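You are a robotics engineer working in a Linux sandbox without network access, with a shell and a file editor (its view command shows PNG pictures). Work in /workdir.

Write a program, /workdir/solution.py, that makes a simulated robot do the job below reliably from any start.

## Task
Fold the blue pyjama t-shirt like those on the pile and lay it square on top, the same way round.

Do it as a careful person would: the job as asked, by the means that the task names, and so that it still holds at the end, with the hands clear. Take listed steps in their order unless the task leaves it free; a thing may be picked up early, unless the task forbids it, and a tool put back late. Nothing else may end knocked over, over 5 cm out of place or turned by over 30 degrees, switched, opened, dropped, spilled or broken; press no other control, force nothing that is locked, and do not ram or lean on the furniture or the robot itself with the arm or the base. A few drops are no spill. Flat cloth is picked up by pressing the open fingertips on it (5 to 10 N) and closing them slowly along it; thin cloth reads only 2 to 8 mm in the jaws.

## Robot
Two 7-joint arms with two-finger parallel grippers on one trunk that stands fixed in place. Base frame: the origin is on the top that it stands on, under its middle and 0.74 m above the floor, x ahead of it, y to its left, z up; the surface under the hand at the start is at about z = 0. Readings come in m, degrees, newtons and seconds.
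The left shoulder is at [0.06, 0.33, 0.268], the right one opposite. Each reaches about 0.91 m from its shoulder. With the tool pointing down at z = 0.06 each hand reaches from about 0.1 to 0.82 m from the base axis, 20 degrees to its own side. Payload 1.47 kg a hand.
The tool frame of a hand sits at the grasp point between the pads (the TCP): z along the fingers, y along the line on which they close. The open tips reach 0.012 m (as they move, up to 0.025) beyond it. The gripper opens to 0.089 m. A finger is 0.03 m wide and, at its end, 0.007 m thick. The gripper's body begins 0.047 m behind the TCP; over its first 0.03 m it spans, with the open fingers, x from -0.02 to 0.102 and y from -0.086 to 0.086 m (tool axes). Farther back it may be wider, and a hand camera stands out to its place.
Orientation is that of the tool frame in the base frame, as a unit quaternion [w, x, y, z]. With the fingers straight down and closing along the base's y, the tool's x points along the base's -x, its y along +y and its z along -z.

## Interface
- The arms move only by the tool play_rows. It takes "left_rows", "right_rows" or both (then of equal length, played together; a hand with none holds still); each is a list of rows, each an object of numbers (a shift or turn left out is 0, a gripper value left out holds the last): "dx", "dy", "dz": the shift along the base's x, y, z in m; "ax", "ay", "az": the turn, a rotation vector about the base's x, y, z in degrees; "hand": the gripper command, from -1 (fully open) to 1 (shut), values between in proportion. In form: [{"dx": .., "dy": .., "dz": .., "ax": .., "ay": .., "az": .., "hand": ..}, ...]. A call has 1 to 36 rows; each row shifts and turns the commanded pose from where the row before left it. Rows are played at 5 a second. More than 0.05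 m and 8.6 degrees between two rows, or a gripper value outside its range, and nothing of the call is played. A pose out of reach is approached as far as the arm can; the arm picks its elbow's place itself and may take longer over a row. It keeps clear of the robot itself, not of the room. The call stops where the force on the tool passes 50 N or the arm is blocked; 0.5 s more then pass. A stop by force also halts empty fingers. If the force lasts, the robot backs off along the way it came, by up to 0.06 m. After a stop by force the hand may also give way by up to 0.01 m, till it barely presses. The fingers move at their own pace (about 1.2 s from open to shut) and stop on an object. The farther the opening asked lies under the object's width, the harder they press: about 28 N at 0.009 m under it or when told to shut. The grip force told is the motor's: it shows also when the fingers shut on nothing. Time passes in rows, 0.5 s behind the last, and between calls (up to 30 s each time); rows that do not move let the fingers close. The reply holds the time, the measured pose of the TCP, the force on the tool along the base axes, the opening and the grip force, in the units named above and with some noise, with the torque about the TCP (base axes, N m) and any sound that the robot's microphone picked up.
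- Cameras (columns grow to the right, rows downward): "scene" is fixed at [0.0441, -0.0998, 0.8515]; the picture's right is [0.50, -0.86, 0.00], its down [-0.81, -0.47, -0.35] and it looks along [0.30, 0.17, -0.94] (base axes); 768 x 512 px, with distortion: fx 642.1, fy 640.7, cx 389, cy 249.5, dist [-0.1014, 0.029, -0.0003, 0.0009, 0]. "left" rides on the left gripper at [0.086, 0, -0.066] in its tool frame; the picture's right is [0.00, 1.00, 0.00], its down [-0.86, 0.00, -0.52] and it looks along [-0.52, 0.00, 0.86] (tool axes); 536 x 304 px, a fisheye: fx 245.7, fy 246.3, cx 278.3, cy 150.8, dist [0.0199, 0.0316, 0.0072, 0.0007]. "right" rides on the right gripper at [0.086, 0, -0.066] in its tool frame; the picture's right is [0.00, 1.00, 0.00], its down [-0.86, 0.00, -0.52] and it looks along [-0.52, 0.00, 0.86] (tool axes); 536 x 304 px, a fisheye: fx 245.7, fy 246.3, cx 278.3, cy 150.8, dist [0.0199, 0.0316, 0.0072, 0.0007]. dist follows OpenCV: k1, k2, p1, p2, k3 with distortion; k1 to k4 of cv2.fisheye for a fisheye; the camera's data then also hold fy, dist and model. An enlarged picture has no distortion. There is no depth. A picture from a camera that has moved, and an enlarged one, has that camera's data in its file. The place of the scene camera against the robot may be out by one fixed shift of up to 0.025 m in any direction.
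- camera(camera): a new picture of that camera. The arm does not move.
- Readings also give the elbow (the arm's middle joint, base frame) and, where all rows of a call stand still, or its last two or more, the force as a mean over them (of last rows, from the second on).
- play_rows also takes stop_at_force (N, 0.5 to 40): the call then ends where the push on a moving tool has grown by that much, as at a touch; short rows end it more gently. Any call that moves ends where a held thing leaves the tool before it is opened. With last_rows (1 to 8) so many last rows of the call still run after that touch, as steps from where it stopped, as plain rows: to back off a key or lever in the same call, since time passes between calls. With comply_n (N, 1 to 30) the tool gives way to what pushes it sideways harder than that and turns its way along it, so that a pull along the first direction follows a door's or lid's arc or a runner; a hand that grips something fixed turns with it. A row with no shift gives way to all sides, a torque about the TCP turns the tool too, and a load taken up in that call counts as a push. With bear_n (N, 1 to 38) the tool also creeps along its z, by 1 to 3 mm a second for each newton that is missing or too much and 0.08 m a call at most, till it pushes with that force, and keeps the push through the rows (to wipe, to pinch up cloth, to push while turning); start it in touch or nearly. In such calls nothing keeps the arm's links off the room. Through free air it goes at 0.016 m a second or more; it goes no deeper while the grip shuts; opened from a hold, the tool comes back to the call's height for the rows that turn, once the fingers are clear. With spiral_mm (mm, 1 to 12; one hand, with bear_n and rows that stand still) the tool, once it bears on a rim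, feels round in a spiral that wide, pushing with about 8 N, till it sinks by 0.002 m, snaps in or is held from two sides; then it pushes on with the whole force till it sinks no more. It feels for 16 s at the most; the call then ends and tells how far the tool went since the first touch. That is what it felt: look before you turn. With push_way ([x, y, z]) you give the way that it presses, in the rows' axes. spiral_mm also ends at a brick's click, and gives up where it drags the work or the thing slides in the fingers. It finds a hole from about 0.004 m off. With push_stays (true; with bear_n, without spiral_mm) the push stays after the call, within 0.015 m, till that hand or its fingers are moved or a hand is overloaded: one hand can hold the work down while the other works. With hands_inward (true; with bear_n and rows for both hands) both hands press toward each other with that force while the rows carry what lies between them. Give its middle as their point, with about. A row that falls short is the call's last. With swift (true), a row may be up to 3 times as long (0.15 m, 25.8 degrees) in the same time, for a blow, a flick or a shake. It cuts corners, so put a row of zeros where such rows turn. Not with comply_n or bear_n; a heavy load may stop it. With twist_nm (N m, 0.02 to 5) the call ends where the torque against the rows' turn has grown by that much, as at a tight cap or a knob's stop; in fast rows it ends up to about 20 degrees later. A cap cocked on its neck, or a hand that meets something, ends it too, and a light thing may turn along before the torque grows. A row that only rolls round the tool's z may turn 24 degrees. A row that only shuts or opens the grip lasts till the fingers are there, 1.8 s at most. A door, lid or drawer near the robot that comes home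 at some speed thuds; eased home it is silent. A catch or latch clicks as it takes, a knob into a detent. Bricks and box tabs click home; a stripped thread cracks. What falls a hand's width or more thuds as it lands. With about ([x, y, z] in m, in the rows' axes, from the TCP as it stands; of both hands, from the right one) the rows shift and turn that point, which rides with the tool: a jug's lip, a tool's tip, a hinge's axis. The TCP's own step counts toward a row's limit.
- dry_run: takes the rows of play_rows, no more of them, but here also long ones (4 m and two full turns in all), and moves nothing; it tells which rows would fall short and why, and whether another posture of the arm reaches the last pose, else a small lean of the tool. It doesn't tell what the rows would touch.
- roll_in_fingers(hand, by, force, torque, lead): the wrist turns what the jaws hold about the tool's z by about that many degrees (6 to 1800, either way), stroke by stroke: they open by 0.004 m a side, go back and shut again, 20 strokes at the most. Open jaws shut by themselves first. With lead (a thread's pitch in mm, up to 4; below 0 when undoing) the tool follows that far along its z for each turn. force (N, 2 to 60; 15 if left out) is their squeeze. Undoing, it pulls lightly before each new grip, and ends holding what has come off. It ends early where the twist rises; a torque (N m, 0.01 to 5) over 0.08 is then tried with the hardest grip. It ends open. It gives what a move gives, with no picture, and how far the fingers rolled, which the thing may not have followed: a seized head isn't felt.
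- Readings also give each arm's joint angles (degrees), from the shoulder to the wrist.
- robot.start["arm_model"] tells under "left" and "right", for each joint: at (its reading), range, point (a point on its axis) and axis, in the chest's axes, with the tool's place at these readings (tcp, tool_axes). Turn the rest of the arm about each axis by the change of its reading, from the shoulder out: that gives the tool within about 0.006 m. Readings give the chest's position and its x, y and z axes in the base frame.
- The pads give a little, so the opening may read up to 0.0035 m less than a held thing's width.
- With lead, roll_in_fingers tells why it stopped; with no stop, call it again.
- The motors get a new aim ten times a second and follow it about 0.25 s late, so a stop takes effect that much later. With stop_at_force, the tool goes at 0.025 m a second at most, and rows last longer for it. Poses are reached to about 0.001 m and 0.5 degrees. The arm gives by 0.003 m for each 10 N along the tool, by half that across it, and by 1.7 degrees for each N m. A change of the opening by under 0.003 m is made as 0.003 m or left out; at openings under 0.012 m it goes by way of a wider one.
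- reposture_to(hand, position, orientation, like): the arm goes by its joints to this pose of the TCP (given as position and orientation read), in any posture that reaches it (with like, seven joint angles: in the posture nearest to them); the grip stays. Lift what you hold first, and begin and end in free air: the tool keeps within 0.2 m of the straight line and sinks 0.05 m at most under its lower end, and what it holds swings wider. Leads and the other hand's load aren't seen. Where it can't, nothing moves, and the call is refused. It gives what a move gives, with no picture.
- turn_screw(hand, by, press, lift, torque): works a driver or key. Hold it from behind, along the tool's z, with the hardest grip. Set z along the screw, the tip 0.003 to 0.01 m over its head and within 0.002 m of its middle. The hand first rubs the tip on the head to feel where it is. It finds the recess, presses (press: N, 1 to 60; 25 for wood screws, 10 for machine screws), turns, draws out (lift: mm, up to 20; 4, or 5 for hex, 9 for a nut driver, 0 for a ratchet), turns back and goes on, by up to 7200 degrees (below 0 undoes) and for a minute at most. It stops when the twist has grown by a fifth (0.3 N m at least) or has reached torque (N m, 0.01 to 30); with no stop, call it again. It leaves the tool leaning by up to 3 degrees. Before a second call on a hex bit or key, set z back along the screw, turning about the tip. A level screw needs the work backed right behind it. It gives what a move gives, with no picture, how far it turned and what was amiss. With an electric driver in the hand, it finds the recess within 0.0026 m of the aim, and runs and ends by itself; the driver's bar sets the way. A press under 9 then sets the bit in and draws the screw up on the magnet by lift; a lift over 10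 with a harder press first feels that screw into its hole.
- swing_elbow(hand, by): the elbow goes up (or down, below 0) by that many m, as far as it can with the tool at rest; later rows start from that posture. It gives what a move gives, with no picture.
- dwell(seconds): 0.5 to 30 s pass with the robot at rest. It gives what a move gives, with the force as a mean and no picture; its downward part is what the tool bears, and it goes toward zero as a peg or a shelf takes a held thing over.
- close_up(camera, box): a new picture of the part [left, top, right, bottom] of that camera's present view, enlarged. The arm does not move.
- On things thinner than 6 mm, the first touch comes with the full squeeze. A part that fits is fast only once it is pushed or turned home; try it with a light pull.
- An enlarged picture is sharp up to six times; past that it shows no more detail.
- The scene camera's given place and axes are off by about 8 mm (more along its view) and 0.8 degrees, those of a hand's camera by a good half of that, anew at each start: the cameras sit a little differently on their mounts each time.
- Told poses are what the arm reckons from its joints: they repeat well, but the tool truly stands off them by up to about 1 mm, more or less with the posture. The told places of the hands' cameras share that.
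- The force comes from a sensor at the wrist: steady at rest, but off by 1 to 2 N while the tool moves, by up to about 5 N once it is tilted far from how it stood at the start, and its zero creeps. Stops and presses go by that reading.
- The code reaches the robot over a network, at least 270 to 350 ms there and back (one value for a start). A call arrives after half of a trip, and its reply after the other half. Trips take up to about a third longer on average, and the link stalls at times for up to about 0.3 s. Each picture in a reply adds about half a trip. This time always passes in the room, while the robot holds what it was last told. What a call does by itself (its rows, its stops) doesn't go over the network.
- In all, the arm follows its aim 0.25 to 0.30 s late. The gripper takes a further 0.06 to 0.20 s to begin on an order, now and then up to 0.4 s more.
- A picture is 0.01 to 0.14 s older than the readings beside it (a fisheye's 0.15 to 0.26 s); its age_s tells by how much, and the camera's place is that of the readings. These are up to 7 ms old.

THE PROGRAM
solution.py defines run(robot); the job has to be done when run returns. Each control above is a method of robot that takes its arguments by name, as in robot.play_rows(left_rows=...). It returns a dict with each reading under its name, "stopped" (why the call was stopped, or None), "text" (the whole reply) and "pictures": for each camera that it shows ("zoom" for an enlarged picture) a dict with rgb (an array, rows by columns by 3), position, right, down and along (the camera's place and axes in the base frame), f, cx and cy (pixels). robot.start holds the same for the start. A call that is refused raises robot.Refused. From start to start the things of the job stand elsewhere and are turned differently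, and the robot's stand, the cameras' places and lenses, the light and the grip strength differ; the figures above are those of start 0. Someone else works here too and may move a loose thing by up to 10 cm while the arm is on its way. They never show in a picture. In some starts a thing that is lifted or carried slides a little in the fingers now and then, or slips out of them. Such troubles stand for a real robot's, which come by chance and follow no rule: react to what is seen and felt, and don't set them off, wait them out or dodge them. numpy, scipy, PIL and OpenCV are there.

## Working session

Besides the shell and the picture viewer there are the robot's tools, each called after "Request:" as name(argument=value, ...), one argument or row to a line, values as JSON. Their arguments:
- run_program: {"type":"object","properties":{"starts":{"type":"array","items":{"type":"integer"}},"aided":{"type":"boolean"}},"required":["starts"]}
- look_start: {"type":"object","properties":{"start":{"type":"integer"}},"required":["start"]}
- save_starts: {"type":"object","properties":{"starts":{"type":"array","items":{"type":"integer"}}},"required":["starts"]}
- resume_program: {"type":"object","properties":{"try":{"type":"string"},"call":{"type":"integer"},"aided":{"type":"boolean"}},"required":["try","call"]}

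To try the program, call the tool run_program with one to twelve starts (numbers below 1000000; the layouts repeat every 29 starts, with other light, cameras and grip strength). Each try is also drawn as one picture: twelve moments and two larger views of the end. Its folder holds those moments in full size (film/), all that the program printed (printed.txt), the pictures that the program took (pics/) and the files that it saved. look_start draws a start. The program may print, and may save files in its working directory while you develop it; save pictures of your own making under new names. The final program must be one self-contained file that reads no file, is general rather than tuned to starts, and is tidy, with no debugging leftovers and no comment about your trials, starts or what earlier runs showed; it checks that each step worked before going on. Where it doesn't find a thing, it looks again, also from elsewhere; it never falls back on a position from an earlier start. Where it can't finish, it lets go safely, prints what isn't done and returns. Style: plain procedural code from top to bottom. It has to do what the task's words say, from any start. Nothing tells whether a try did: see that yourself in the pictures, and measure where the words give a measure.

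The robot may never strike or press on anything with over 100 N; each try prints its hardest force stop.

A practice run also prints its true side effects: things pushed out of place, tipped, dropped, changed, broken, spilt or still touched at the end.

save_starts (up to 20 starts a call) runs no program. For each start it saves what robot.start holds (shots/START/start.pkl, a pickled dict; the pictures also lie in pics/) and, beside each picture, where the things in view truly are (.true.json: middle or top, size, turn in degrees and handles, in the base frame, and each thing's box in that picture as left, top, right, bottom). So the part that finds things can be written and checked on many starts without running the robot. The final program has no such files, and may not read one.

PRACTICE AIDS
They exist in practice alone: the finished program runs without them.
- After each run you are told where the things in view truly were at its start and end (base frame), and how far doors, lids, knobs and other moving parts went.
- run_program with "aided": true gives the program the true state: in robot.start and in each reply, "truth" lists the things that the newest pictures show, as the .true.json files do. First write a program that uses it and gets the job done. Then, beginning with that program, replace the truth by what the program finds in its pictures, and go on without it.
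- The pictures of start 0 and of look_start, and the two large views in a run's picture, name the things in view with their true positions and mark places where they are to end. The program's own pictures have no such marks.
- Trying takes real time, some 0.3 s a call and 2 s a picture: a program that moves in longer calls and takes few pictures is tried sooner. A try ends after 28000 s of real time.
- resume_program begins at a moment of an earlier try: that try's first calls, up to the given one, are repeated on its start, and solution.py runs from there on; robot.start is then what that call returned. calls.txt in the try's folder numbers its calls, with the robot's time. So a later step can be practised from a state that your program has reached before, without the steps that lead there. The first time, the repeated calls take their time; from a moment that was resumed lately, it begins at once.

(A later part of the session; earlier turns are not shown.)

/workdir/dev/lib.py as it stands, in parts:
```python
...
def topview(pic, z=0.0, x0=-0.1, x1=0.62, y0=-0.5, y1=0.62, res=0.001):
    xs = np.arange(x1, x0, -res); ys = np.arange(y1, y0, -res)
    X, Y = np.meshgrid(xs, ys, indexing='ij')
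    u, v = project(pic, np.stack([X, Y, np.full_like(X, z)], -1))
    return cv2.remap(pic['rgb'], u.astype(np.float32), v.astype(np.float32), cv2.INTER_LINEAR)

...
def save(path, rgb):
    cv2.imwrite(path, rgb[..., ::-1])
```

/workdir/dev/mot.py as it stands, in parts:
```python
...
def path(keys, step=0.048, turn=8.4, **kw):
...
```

Request:
run_program(
  starts=[6,15,14,8,22,2],
  aided=true,
)

```text
start 6: the program ran to its end; ended at 103 s after 59 calls; force stops 0; side effects: none; picture: runs/006_start6/film.png
truly, at the start (base frame, m): blue pyjama t-shirt middle [0.284, -0.05, 0.002], its own corners (two of the hem, then the upper outer ends) [[0.526, -0.2, 0.002], [0.503, 0.132, 0.002], [0.152, 0.193, 0.003], [0.187, -0.31, 0.003]], the middle of its top edge [0.081, -0.065, 0.002], 100% lying open
truly, at the end (base frame, m): blue pyjama t-shirt middle [0.402, 0.434, 0.074], its own corners (two of the hem, then the upper outer ends) [[0.336, 0.328, 0.069], [0.293, 0.442, 0.069], [0.342, 0.422, 0.067], [0.349, 0.416, 0.074]], the middle of its top edge [0.294, 0.404, 0.064], 31% lying open; folded yellow t-shirt middle [0.394, 0.432, 0.052], turned 106.0 degrees; folded green t-shirt middle [0.388, 0.436, 0.031], turned 107.0 degrees; folded grey t-shirt middle [0.384, 0.427, 0.01], turned 105.0 degrees
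shut t=23.1 | l z 0.026 Fz 7.1 w 0.0040 | r z 0.027 Fz 6.1 w 0.0040
fold1 t=38 {'centre': [0.286, -0.077, 0.005], 'top_z': 0.025, 'lies_open': 0.78} frame (0.000 -0.161 0.002) (-0.005 0.053 0.002) (-0.339 -0.018 0.001) (-0.348 -0.245 0.003) (-0.430 0.003 0.012)
shut t=52.7 | l z 0.027 Fz 6.2 w 0.0040 | r z 0.027 Fz 7.1 w 0.0040
fold2 t=65 {'centre': [0.284, -0.047, 0.009], 'top_z': 0.032, 'lies_open': 0.53} frame (0.000 -0.045 0.002) (-0.005 0.053 0.002) (-0.337 -0.018 0.001) (-0.341 0.010 0.007) (-0.427 0.005 0.016)
shut t=74.0 | l z 0.029 Fz 7.5 w 0.0073 | r z 0.032 Fz 8.9 w 0.0073
over t=83 {'centre': [0.277, 0.401, 0.209], 'top_z': 0.317, 'lies_open': 0.12} frame (-0.175 0.381 0.101) (-0.217 0.485 0.099) (-0.203 0.460 0.146) (-0.212 0.452 0.158) (-0.239 0.453 0.108)
down t=90 {'centre': [0.401, 0.434, 0.075], 'top_z': 0.106, 'lies_open': 0.29} frame (-0.152 0.374 0.071) (-0.187 0.491 0.069) (-0.140 0.467 0.068) (-0.133 0.461 0.075) (-0.189 0.453 0.064)
 t=90.1 | l z 0.106 Fz 0.1 w 0.0059 | r z 0.108 Fz 0.6 w 0.0073
end t=102 {'centre': [0.402, 0.434, 0.074], 'top_z': 0.099, 'lies_open': 0.31} frame (-0.152 0.374 0.069) (-0.187 0.491 0.069) (-0.140 0.467 0.067) (-0.133 0.461 0.074) (-0.189 0.453 0.064)
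var 1 tilt 45 far 0.847 min elbow (-0.0981, 'right', 26.4)

start 15: the program ran to its end; ended at 100 s after 59 calls; force stops 0; side effects: none; picture: runs/006_start15/film.png
truly, at the start (base frame, m): blue pyjama t-shirt middle [0.284, -0.05, 0.002], its own corners (two of the hem, then the upper outer ends) [[0.526, -0.2, 0.002], [0.503, 0.132, 0.002], [0.152, 0.193, 0.003], [0.187, -0.31, 0.003]], the middle of its top edge [0.081, -0.065, 0.002], 100% lying open; folded yellow t-shirt middle [0.275, 0.375, 0.052], turned 107.0 degrees; folded green t-shirt middle [0.269, 0.38, 0.031], turned 108.0 degrees; folded grey t-shirt middle [0.265, 0.37, 0.01], turned 105.0 degrees
truly, at the end (base frame, m): blue pyjama t-shirt middle [0.287, 0.376, 0.076], its own corners (two of the hem, then the upper outer ends) [[0.213, 0.292, 0.067], [0.174, 0.388, 0.067], [0.246, 0.355, 0.067], [0.229, 0.39, 0.08]], the middle of its top edge [0.181, 0.348, 0.064], 29% lying open; folded yellow t-shirt middle [0.275, 0.375, 0.052], turned 107.0 degrees; folded green t-shirt middle [0.269, 0.38, 0.031], turned 108.0 degrees; folded grey t-shirt middle [0.265, 0.37, 0.01], turned 105.0 degrees
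shut t=21.6 | l z 0.027 Fz 6.2 w 0.0040 | r z 0.027 Fz 6.1 w 0.0045
fold1 t=36 {'centre': [0.286, -0.075, 0.005], 'top_z': 0.021, 'lies_open': 0.79} frame (0.001 -0.162 0.002) (-0.006 0.060 0.002) (-0.352 0.055 0.001) (-0.348 -0.247 0.003) (-0.431 0.006 0.008)
shut t=49.8 | l z 0.027 Fz 6.9 w 0.0045 | r z 0.028 Fz 7.7 w 0.0032
fold2 t=62 {'centre': [0.284, -0.045, 0.008], 'top_z': 0.029, 'lies_open': 0.52} frame (-0.001 -0.032 0.002) (-0.006 0.060 0.002) (-0.352 0.055 0.001) (-0.347 0.034 0.010) (-0.427 0.007 0.002)
shut t=70.4 | l z 0.029 Fz 6.2 w 0.0073 | r z 0.033 Fz 8.6 w 0.0075
over t=80 {'centre': [0.162, 0.34, 0.21], 'top_z': 0.318, 'lies_open': 0.1} frame (-0.305 0.355 0.098) (-0.332 0.441 0.098) (-0.304 0.399 0.155) (-0.348 0.426 0.169) (-0.348 0.400 0.105)
down t=87 {'centre': [0.286, 0.375, 0.078], 'top_z': 0.113, 'lies_open': 0.27} frame (-0.278 0.346 0.067) (-0.310 0.445 0.067) (-0.240 0.407 0.067) (-0.254 0.443 0.080) (-0.306 0.405 0.065)
 t=87.1 | l z 0.112 Fz -0.1 w 0.0065 | r z 0.115 Fz 0.0 w 0.0075
STOP stopped in row 10 (left hand): the arm was blocked (upper arm on something outside); the commanded pose is now the measured one
end t=98 {'centre': [0.287, 0.376, 0.076], 'top_z': 0.099, 'lies_open': 0.29} frame (-0.278 0.347 0.067) (-0.310 0.445 0.067) (-0.240 0.407 0.067) (-0.255 0.443 0.080) (-0.306 0.405 0.064)
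var 2 tilt 30 far 0.741 min elbow (-0.142, 'left', 98.1)

start 14: the program ran to its end; ended at 101 s after 59 calls; force stops 0; side effects: none; picture: runs/006_start14/film.png
truly, at the start (base frame, m): blue pyjama t-shirt middle [0.284, -0.05, 0.002], its own corners (two of the hem, then the upper outer ends) [[0.526, -0.2, 0.002], [0.503, 0.132, 0.002], [0.152, 0.193, 0.003], [0.187, -0.31, 0.003]], the middle of its top edge [0.081, -0.065, 0.002], 100% lying open; folded yellow t-shirt middle [0.286, 0.419, 0.052], turned 61.0 degrees
truly, at the end (base frame, m): blue pyjama t-shirt middle [0.236, 0.446, 0.076], its own corners (two of the hem, then the upper outer ends) [[0.168, 0.344, 0.013], [0.216, 0.501, 0.065], [0.204, 0.437, 0.086], [0.191, 0.45, 0.063]], the middle of its top edge [0.172, 0.499, 0.002], 23% lying open; folded yellow t-shirt middle [0.286, 0.419, 0.052], turned 61.0 degrees; folded green t-shirt middle [0.289, 0.423, 0.031], turned 62.0 degrees; folded grey t-shirt middle [0.281, 0.421, 0.01], turned 59.0 degrees
shut t=23.7 | l z 0.028 Fz 7.9 w 0.0042 | r z 0.027 Fz 6.4 w 0.0034
fold1 t=39 {'centre': [0.286, -0.075, 0.005], 'top_z': 0.021, 'lies_open': 0.79} frame (0.001 -0.159 0.002) (-0.007 0.062 0.002) (-0.341 -0.035 0.001) (-0.347 -0.245 0.003) (-0.430 0.007 0.002)
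shut t=52.0 | l z 0.027 Fz 5.3 w 0.0034 | r z 0.027 Fz 7.8 w 0.0046
fold2 t=64 {'centre': [0.283, -0.044, 0.007], 'top_z': 0.022, 'lies_open': 0.53} frame (-0.002 -0.029 0.002) (-0.007 0.063 0.002) (-0.339 -0.035 0.001) (-0.349 0.048 0.005) (-0.429 0.005 0.002)
shut t=72.9 | l z 0.030 Fz 6.0 w 0.0076 | r z 0.033 Fz 6.9 w 0.0068
over t=83 {'centre': [0.21, 0.43, 0.21], 'top_z': 0.316, 'lies_open': 0.09} frame (-0.282 0.429 0.099) (-0.248 0.527 0.098) (-0.270 0.459 0.168) (-0.268 0.521 0.170) (-0.280 0.500 0.105)
down t=87 {'centre': [0.196, 0.45, 0.2], 'top_z': 0.308, 'lies_open': 0.1} frame (-0.294 0.450 0.090) (-0.258 0.548 0.086) (-0.280 0.480 0.157) (-0.281 0.539 0.158) (-0.291 0.517 0.095)
 t=87.0 | l z 0.297 Fz 0.2 w 0.0072 | r z 0.311 Fz -3.1 w 0.0068
end t=99 {'centre': [0.236, 0.446, 0.076], 'top_z': 0.129, 'lies_open': 0.23} frame (-0.319 0.402 0.013) (-0.260 0.555 0.065) (-0.276 0.492 0.086) (-0.288 0.506 0.063) (-0.304 0.556 0.002)
var 1 tilt 30 far 0.698 min elbow (-0.11, 'left', 55.1)

start 8: the program ran to its end; ended at 104 s after 59 calls; force stops 0; side effects: none; picture: runs/006_start8/film.png
truly, at the start (base frame, m): blue pyjama t-shirt middle [0.284, -0.05, 0.002], its own corners (two of the hem, then the upper outer ends) [[0.526, -0.2, 0.002], [0.503, 0.132, 0.002], [0.152, 0.193, 0.003], [0.187, -0.31, 0.003]], the middle of its top edge [0.081, -0.065, 0.002], 100% lying open; folded yellow t-shirt middle [0.324, 0.404, 0.052], turned 120.0 degrees; folded green t-shirt middle [0.319, 0.412, 0.031], turned 122.0 degrees; folded grey t-shirt middle [0.317, 0.404, 0.01], turned 119.0 degrees
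truly, at the end (base frame, m): blue pyjama t-shirt middle [0.336, 0.407, 0.074], its own corners (two of the hem, then the upper outer ends) [[0.289, 0.302, 0.069], [0.231, 0.393, 0.071], [0.308, 0.372, 0.067], [0.282, 0.397, 0.086]], the middle of its top edge [0.235, 0.354, 0.064], 30% lying open; folded yellow t-shirt middle [0.324, 0.404, 0.052], turned 120.0 degrees; folded green t-shirt middle [0.319, 0.412, 0.031], turned 122.0 degrees; folded grey t-shirt middle [0.317, 0.404, 0.01], turned 119.0 degrees
shut t=23.2 | l z 0.026 Fz 7.4 w 0.0041 | r z 0.027 Fz 6.3 w 0.0041
fold1 t=37 {'centre': [0.284, -0.077, 0.005], 'top_z': 0.023, 'lies_open': 0.79} frame (-0.002 -0.163 0.002) (-0.007 0.052 0.002) (-0.337 -0.023 0.001) (-0.349 -0.247 0.002) (-0.431 0.005 0.002)
shut t=52.6 | l z 0.027 Fz 7.1 w 0.0044 | r z 0.027 Fz 7.3 w 0.0041
fold2 t=65 {'centre': [0.282, -0.047, 0.008], 'top_z': 0.025, 'lies_open': 0.54} frame (-0.002 -0.036 0.002) (-0.007 0.052 0.002) (-0.336 -0.024 0.001) (-0.351 0.037 0.005) (-0.430 0.006 0.002)
shut t=74.2 | l z 0.031 Fz 6.1 w 0.0075 | r z 0.033 Fz 7.2 w 0.0065
over t=83 {'centre': [0.22, 0.343, 0.211], 'top_z': 0.316, 'lies_open': 0.1} frame (-0.233 0.345 0.103) (-0.280 0.435 0.099) (-0.245 0.395 0.162) (-0.288 0.410 0.164) (-0.297 0.398 0.104)
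down t=91 {'centre': [0.335, 0.407, 0.075], 'top_z': 0.107, 'lies_open': 0.28} frame (-0.201 0.351 0.069) (-0.251 0.446 0.071) (-0.177 0.420 0.067) (-0.200 0.446 0.087) (-0.250 0.407 0.064)
 t=90.7 | l z 0.108 Fz 0.6 w 0.0068 | r z 0.107 Fz 1.5 w 0.0065
end t=103 {'centre': [0.336, 0.407, 0.074], 'top_z': 0.094, 'lies_open': 0.3} frame (-0.201 0.351 0.069) (-0.252 0.446 0.071) (-0.177 0.420 0.067) (-0.201 0.446 0.086) (-0.251 0.407 0.064)
var 0 tilt 45 far 0.815 min elbow (-0.099, 'right', 26.4)

start 22: the program ran to its end; ended at 100 s after 59 calls; force stops 0; side effects: none; picture: runs/006_start22/film.png
truly, at the start (base frame, m): blue pyjama t-shirt middle [0.284, -0.05, 0.002], its own corners (two of the hem, then the upper outer ends) [[0.526, -0.2, 0.002], [0.503, 0.132, 0.002], [0.152, 0.193, 0.003], [0.187, -0.31, 0.003]], the middle of its top edge [0.081, -0.065, 0.002], 100% lying open
truly, at the end (base frame, m): blue pyjama t-shirt middle [0.258, 0.459, 0.072], its own corners (two of the hem, then the upper outer ends) [[0.19, 0.4, 0.012], [0.228, 0.507, 0.011], [0.224, 0.453, 0.073], [0.213, 0.494, 0.068]], the middle of its top edge [0.193, 0.477, 0.002], 21% lying open; folded yellow t-shirt middle [0.329, 0.43, 0.052], turned 65.0 degrees; folded green t-shirt middle [0.33, 0.435, 0.031], turned 66.0 degrees; folded grey t-shirt middle [0.323, 0.43, 0.01], turned 63.0 degrees
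shut t=24.0 | l z 0.027 Fz 6.6 w 0.0039 | r z 0.027 Fz 8.9 w 0.0044
fold1 t=37 {'centre': [0.286, -0.077, 0.005], 'top_z': 0.02, 'lies_open': 0.79} frame (0.001 -0.160 0.002) (-0.008 0.059 0.002) (-0.337 -0.024 0.001) (-0.347 -0.248 0.003) (-0.429 0.004 0.002)
shut t=51.2 | l z 0.027 Fz 7.2 w 0.0039 | r z 0.027 Fz 6.1 w 0.0039
fold2 t=64 {'centre': [0.283, -0.046, 0.008], 'top_z': 0.023, 'lies_open': 0.53} frame (0.000 -0.029 0.002) (-0.008 0.059 0.002) (-0.335 -0.024 0.001) (-0.350 0.038 0.005) (-0.429 0.005 0.002)
shut t=72.4 | l z 0.030 Fz 6.8 w 0.0075 | r z 0.033 Fz 8.6 w 0.0073
over t=83 {'centre': [0.225, 0.471, 0.211], 'top_z': 0.317, 'lies_open': 0.1} frame (-0.270 0.460 0.098) (-0.231 0.564 0.099) (-0.248 0.512 0.163) (-0.255 0.555 0.166) (-0.269 0.540 0.107)
down t=86 {'centre': [0.214, 0.478, 0.189], 'top_z': 0.301, 'lies_open': 0.1} frame (-0.279 0.466 0.081) (-0.240 0.570 0.073) (-0.258 0.515 0.141) (-0.265 0.560 0.143) (-0.282 0.544 0.084)
 t=86.0 | l z 0.285 Fz 0.2 w 0.0073 | r z 0.302 Fz -0.3 w 0.0073
end t=98 {'centre': [0.258, 0.459, 0.072], 'top_z': 0.116, 'lies_open': 0.21} frame (-0.293 0.456 0.012) (-0.247 0.560 0.011) (-0.255 0.506 0.073) (-0.263 0.548 0.068) (-0.284 0.533 0.002)
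var 2 tilt 30 far 0.733 min elbow (-0.1059, 'left', 54.3)

start 2: the program ran to its end; ended at 103 s after 59 calls; force stops 0; side effects: none; picture: runs/006_start2/film.png
truly, at the start (base frame, m): blue pyjama t-shirt middle [0.284, -0.05, 0.002], its own corners (two of the hem, then the upper outer ends) [[0.526, -0.2, 0.002], [0.503, 0.132, 0.002], [0.152, 0.193, 0.003], [0.187, -0.31, 0.003]], the middle of its top edge [0.081, -0.065, 0.002], 100% lying open; folded yellow t-shirt middle [0.366, 0.33, 0.052], turned 74.0 degrees; folded green t-shirt middle [0.365, 0.342, 0.031], turned 75.0 degrees; folded grey t-shirt middle [0.358, 0.336, 0.01], turned 73.0 degrees
truly, at the end (base frame, m): blue pyjama t-shirt middle [0.374, 0.328, 0.075], its own corners (two of the hem, then the upper outer ends) [[0.279, 0.291, 0.081], [0.284, 0.399, 0.068], [0.325, 0.322, 0.067], [0.329, 0.363, 0.078]], the middle of its top edge [0.269, 0.359, 0.064], 29% lying open; folded yellow t-shirt middle [0.366, 0.33, 0.052], turned 74.0 degrees; folded green t-shirt middle [0.365, 0.342, 0.031], turned 75.0 degrees; folded grey t-shirt middle [0.358, 0.336, 0.01], turned 73.0 degrees
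shut t=23.0 | l z 0.027 Fz 5.7 w 0.0041 | r z 0.027 Fz 5.9 w 0.0041
fold1 t=37 {'centre': [0.286, -0.076, 0.005], 'top_z': 0.021, 'lies_open': 0.79} frame (0.001 -0.161 0.002) (-0.005 0.053 0.002) (-0.337 -0.028 0.001) (-0.347 -0.247 0.003) (-0.429 0.005 0.002)
shut t=50.8 | l z 0.027 Fz 7.4 w 0.0041 | r z 0.027 Fz 7.1 w 0.0044
fold2 t=64 {'centre': [0.284, -0.045, 0.008], 'top_z': 0.023, 'lies_open': 0.53} frame (-0.001 -0.045 0.002) (-0.005 0.052 0.002) (-0.337 -0.031 0.001) (-0.349 0.042 0.005) (-0.427 0.007 0.002)
shut t=72.5 | l z 0.029 Fz 8.6 w 0.0071 | r z 0.033 Fz 7.3 w 0.0082
over t=82 {'centre': [0.252, 0.363, 0.21], 'top_z': 0.317, 'lies_open': 0.1} frame (-0.238 0.356 0.097) (-0.222 0.453 0.098) (-0.218 0.390 0.166) (-0.236 0.439 0.160) (-0.254 0.430 0.105)
down t=89 {'centre': [0.373, 0.328, 0.077], 'top_z': 0.111, 'lies_open': 0.27} frame (-0.211 0.341 0.081) (-0.199 0.447 0.068) (-0.164 0.369 0.067) (-0.157 0.408 0.078) (-0.217 0.409 0.064)
 t=89.3 | l z 0.112 Fz 1.0 w 0.0068 | r z 0.112 Fz 2.1 w 0.0071
end t=101 {'centre': [0.374, 0.328, 0.075], 'top_z': 0.096, 'lies_open': 0.29} frame (-0.212 0.341 0.081) (-0.199 0.448 0.068) (-0.164 0.369 0.067) (-0.157 0.409 0.078) (-0.217 0.409 0.064)
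var 2 tilt 30 far 0.681 min elbow (-0.0969, 'right', 26.8)
```

```bash
cd /workdir
python3 - <<'E'
import pickle
for s in (14,22):
    P=pickle.load(open(f'runs/006_start{s}/pics.pkl','rb')); r=P['down_r']; print(s,list(r.keys())); print(r['text']); 
E
sed -n 44,52p runs/006_start14/calls.txt | tr '\n' ';'
cat > dev/t1.py <<'E'
import sys,pickle; sys.path.insert(0,'dev')
from lib import *
ims=[]
for s in (6,15,8,2):
    P=pickle.load(open(f'runs/006_start{s}/pics.pkl','rb')); y=P['end_truth']['foldedyellow']; cx,cy=y['centre'][:2]; col=[]
    for k in ('end_left','end2_left'):
        im=topview(P[k],z=0.08,x0=cx-0.17,x1=cx+0.17,y0=cy-0.17,y1=cy+0.17)[:340,:340].copy()
        al=math.radians(y['yaw']-90); a=np.array([math.cos(al),math.sin(al)]); b=np.array([-a[1],a[0]])
        q=np.array([a*i*.1145+b*j*.0945 for i,j in ((1,1),(1,-1),(-1,-1),(-1,1))]); cv2.polylines(im,[np.int32((0.17-q[:,::-1])*1000)],True,(255,0,0),1); col.append(im)
    ims.append(np.vstack(col))
save('dev/o.png',np.hstack(ims))
E
python3 dev/t1.py
```

```text
14 ['stopped', 'text', 'clock', 'left_position', 'left_orientation', 'left_force', 'left_wrist_torque', 'left_gripper_width', 'left_finger_force', 'left_joint angles', 'left_elbow', 'right_position', 'right_orientation', 'right_force', 'right_wrist_torque', 'right_gripper_width', 'right_finger_force', 'right_joint angles', 'right_elbow', 'right hand out of reach, approached as far as the arm can', "left joints allow a turn about the tool's z of", "right joints allow a turn about the tool's z of", 'chest position', 'chest axes']
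clock: 87.0
left_position: [0.2421, 0.5093, 0.2973]
left_orientation: [-0.363, 0.776, 0.466, -0.218]
left_force: [-1.4, -2.4, 0.2]
left_wrist_torque: [-0.02, -0.06, 0.1]
left_gripper_width: 0.0072
left_finger_force: 19.4
left_joint angles: [-165.0, 20.6, 156.0, 130.8, -35.1, 111.6, 57.6]
left_elbow: [0.009, 0.3659, 0.5589]
right_position: [0.1716, 0.378, 0.3107]
right_orientation: [-0.136, 0.822, 0.507, 0.221]
right_force: [-0.2, 1.4, -3.1]
right_wrist_torque: [0.34, -0.23, 0.04]
right_gripper_width: 0.0068
right_finger_force: 19.0
right_joint angles: [68.7, 29.0, 20.5, 76.6, -26.8, 49.8, 33.7]
right_elbow: [0.1101, -0.1511, 0.4999]
right hand out of reach, approached as far as the arm can: row 3 (row 3: the arm would meet the other arm; short by 0.013 m and 1.0 degrees)
left joints allow a turn about the tool's z of: [0.0, -120.0]
right joints allow a turn about the tool's z of: [0.0, 0.0]
chest position: [0.0001, 0.0001, 0.268]
chest axes: [[1.0, 0.0, 0.0], [0.0, 1.0, 0.0], [0.0, 0.0, 1.0]]
22 ['stopped', 'text', 'clock', 'left_position', 'left_orientation', 'left_force', 'left_wrist_torque', 'left_gripper_width', 'left_finger_force', 'left_joint angles', 'left_elbow', 'right_position', 'right_orientation', 'right_force', 'right_wrist_torque', 'right_gripper_width', 'right_finger_force', 'right_joint angles', 'right_elbow', 'right hand out of reach, approached as far as the arm can', "left joints allow a turn about the tool's z of", "right joints allow a turn about the tool's z of", 'chest position', 'chest axes']
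clock: 86.0
left_position: [0.2625, 0.539, 0.2847]
left_orientation: [-0.355, 0.766, 0.484, -0.227]
left_force: [-0.9, -1.2, 0.2]
left_wrist_torque: [0.05, -0.11, -0.04]
left_gripper_width: 0.0073
left_finger_force: 17.1
left_joint angles: [-169.5, 13.0, 154.2, 126.5, -35.1, 106.5, 54.7]
left_elbow: [0.0451, 0.3559, 0.5639]
right_position: [0.1916, 0.4113, 0.302]
right_orientation: [-0.139, 0.811, 0.524, 0.219]
right_force: [0.2, 0.9, -0.3]
right_wrist_torque: [-0.06, 0.02, -0.01]
right_gripper_width: 0.0073
right_finger_force: 17.4
right_joint angles: [72.8, 37.4, 14.9, 64.3, -22.4, 51.9, 26.4]
right_elbow: [0.1121, -0.118, 0.47]
right hand out of reach, approached as far as the arm can: row 3 (row 3: the arm would meet the other arm; short by 0.013 m and 0.0 degrees)
left joints allow a turn about the tool's z of: [10.0, -120.0]
right joints allow a turn about the tool's z of: [40.0, -20.0]
chest position: [0.0002, 0.0001, 0.2681]
chest axes: [[1.0, 0.0, 0.0], [0.0, 1.0, 0.0], [0.0, 0.0, 1.0]]
44 83.4 s play_rows;45 83.8 s camera;46 84.3 s camera;47 84.8 s camera;48 87.0 s play_rows;49 87.4 s camera;50 87.9 s camera;51 88.5 s camera;52 92.3 s play_rows;
```

View /workdir/dev/o.png

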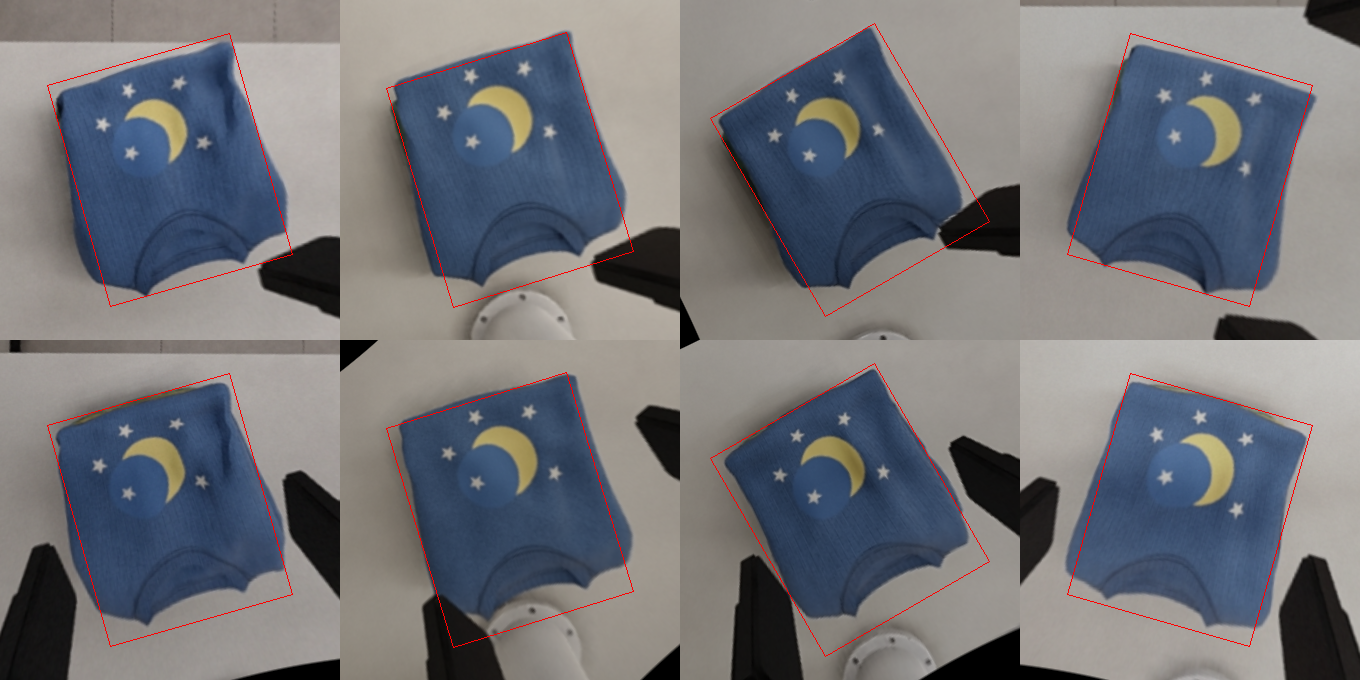

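```bash
cd /workdir
cat > dev/vis.py <<'E'

def project(pic, pts):
    """Pixel columns and rows of base-frame points."""
    d = np.asarray(pts, float) - pic["position"]
    z = d @ pic["along"]
    ahead = z > 1e-3
    z = np.where(ahead, z, 1e-3)
    x, y = d @ pic["right"] / z, d @ pic["down"] / z
    k = pic.get("dist")
    if k is not None and pic.get("model") == "fisheye":
        r = np.maximum(np.hypot(x, y), 1e-9)
        t = np.arctan(r)
        s = t * (1 + k[0] * t**2 + k[1] * t**4 + k[2] * t**6 + k[3] * t**8) / r
        x, y = x * s, y * s
    elif k is not None:
        r2 = np.minimum(x * x + y * y, 1.5)
        s = 1 + k[0] * r2 + k[1] * r2**2 + k[4] * r2**3
        x, y = (x * s + 2 * k[2] * x * y + k[3] * (r2 + 2 * x * x),
                y * s + k[2] * (r2 + 2 * y * y) + 2 * k[3] * x * y)
    u, v = pic["f"] * x + pic["cx"], pic.get("fy", pic["f"]) * y + pic["cy"]
    return np.where(ahead, u, -1e4), np.where(ahead, v, -1e4)


def rays(pic, pixels):
    """Lines of sight of a hand camera's pixels, as (right, down, along) parts."""
    lens = np.array([[pic["f"], 0, pic["cx"]], [0, pic["fy"], pic["cy"]], [0, 0, 1.0]])
    xy = cv2.fisheye.undistortPoints(np.asarray(pixels, float).reshape(-1, 1, 2), lens, np.asarray(pic["dist"], float))
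    return np.c_[xy.reshape(-1, 2), np.ones(len(xy))]


def on_plane(pic, sight, z):
    way = sight @ np.array([pic["right"], pic["down"], pic["along"]])
    return pic["position"] + way * ((z - pic["position"][2]) / np.minimum(way[:, 2], -1e-3))[:, None]


def remounted(pic, error):
    """The picture with its camera shifted and turned by a mounting error (camera axes; m and rad)."""
    axes = np.array([pic["right"], pic["down"], pic["along"]])
    turned = Rot.from_rotvec(error[3:]).as_matrix().T @ axes
    return dict(pic, position=pic["position"] + error[:3] @ axes, right=turned[0], down=turned[1], along=turned[2])


def blobs(mask, seeds, least):
    """The parts of a mask that hold enough seed pixels."""
    count, label = cv2.connectedComponents(mask.astype(np.uint8))
    good = np.bincount(label[seeds & mask], minlength=count) >= least
    good[0] = False
    return good[label]


def labelled(pic):
    """The picture with its pixels sorted: the blue shirt, the pile's top shirt, and dark things that may hide either."""
    rgb = cv2.GaussianBlur(pic["rgb"].astype(np.float32), (0, 0), 0.8)
    high, low = rgb.max(2), rgb.min(2)
    pale = (low > 0.72 * high) & (low > 0.7 * np.percentile(low, 98))
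    white = np.median(rgb[pale], 0) if pale.sum() > 200 else np.full(3, np.percentile(high, 98))
    r, g, b = np.moveaxis(rgb / white, 2, 0)
    bright = np.maximum(np.maximum(r, g), b)
    blueness = (b - r) / (b + r + 0.08)
    warmth = (np.minimum(r, g) - b) / (np.minimum(r, g) + b + 0.08)
    blue = blobs(((blueness > 0.12) & (bright > 0.42)) | ((blueness > 0.19) & (bright > 0.2)), blueness > 0.24, 60)
    blue = ndimage.binary_fill_holes(blue)
    top = blobs((warmth > 0.14) & (bright > 0.35), warmth > 0.24, 60) & ~blue
    hidden = cv2.morphologyEx((bright < 0.3).astype(np.uint8), cv2.MORPH_OPEN, np.ones((3, 3), np.uint8))
    hidden = cv2.dilate(hidden, np.ones((9, 9), np.uint8)) > 0
    hidden[:2] = hidden[-2:] = hidden[:, :2] = hidden[:, -2:] = True
    cam = {k: np.asarray(pic[k], float) for k in ("position", "right", "down", "along")}
    return dict(pic, **cam, shirt=blue, pile=ndimage.binary_fill_holes(top), hidden=hidden)
E
cat > dev/t2.py <<'E'
import sys,pickle,math,cv2,numpy as np
from scipy import ndimage
from scipy.spatial.transform import Rotation as Rot
exec(open('dev/vis.py').read())
def ov(p):
    im=p['rgb'].copy(); im[p['hidden']]=im[p['hidden']]//2+np.array([90,0,90],np.uint8)
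    for k,c in (('shirt',(255,0,0)),('pile',(0,255,0))):
        m=p[k].astype(np.uint8); im[(m>0)&(cv2.erode(m,np.ones((3,3),np.uint8))==0)]=c
    return im
if __name__=='__main__':
    ims=[]
    for s,ks in ((8,('side_left','side_right','pile_left')),(6,('far_left','far_right','pile_right')),(14,('hover1_left','hover1_right','fold2_left')),(15,('fold2_right','over_left','over_right'))):
        P=pickle.load(open(f'runs/006_start{s}/pics.pkl','rb')); ims.append(np.hstack([ov(labelled(P[k])) for k in ks]))
    cv2.imwrite('dev/o.png',np.vstack(ims)[...,::-1])
E
python3 dev/t2.py
```

```text
(no output)
```

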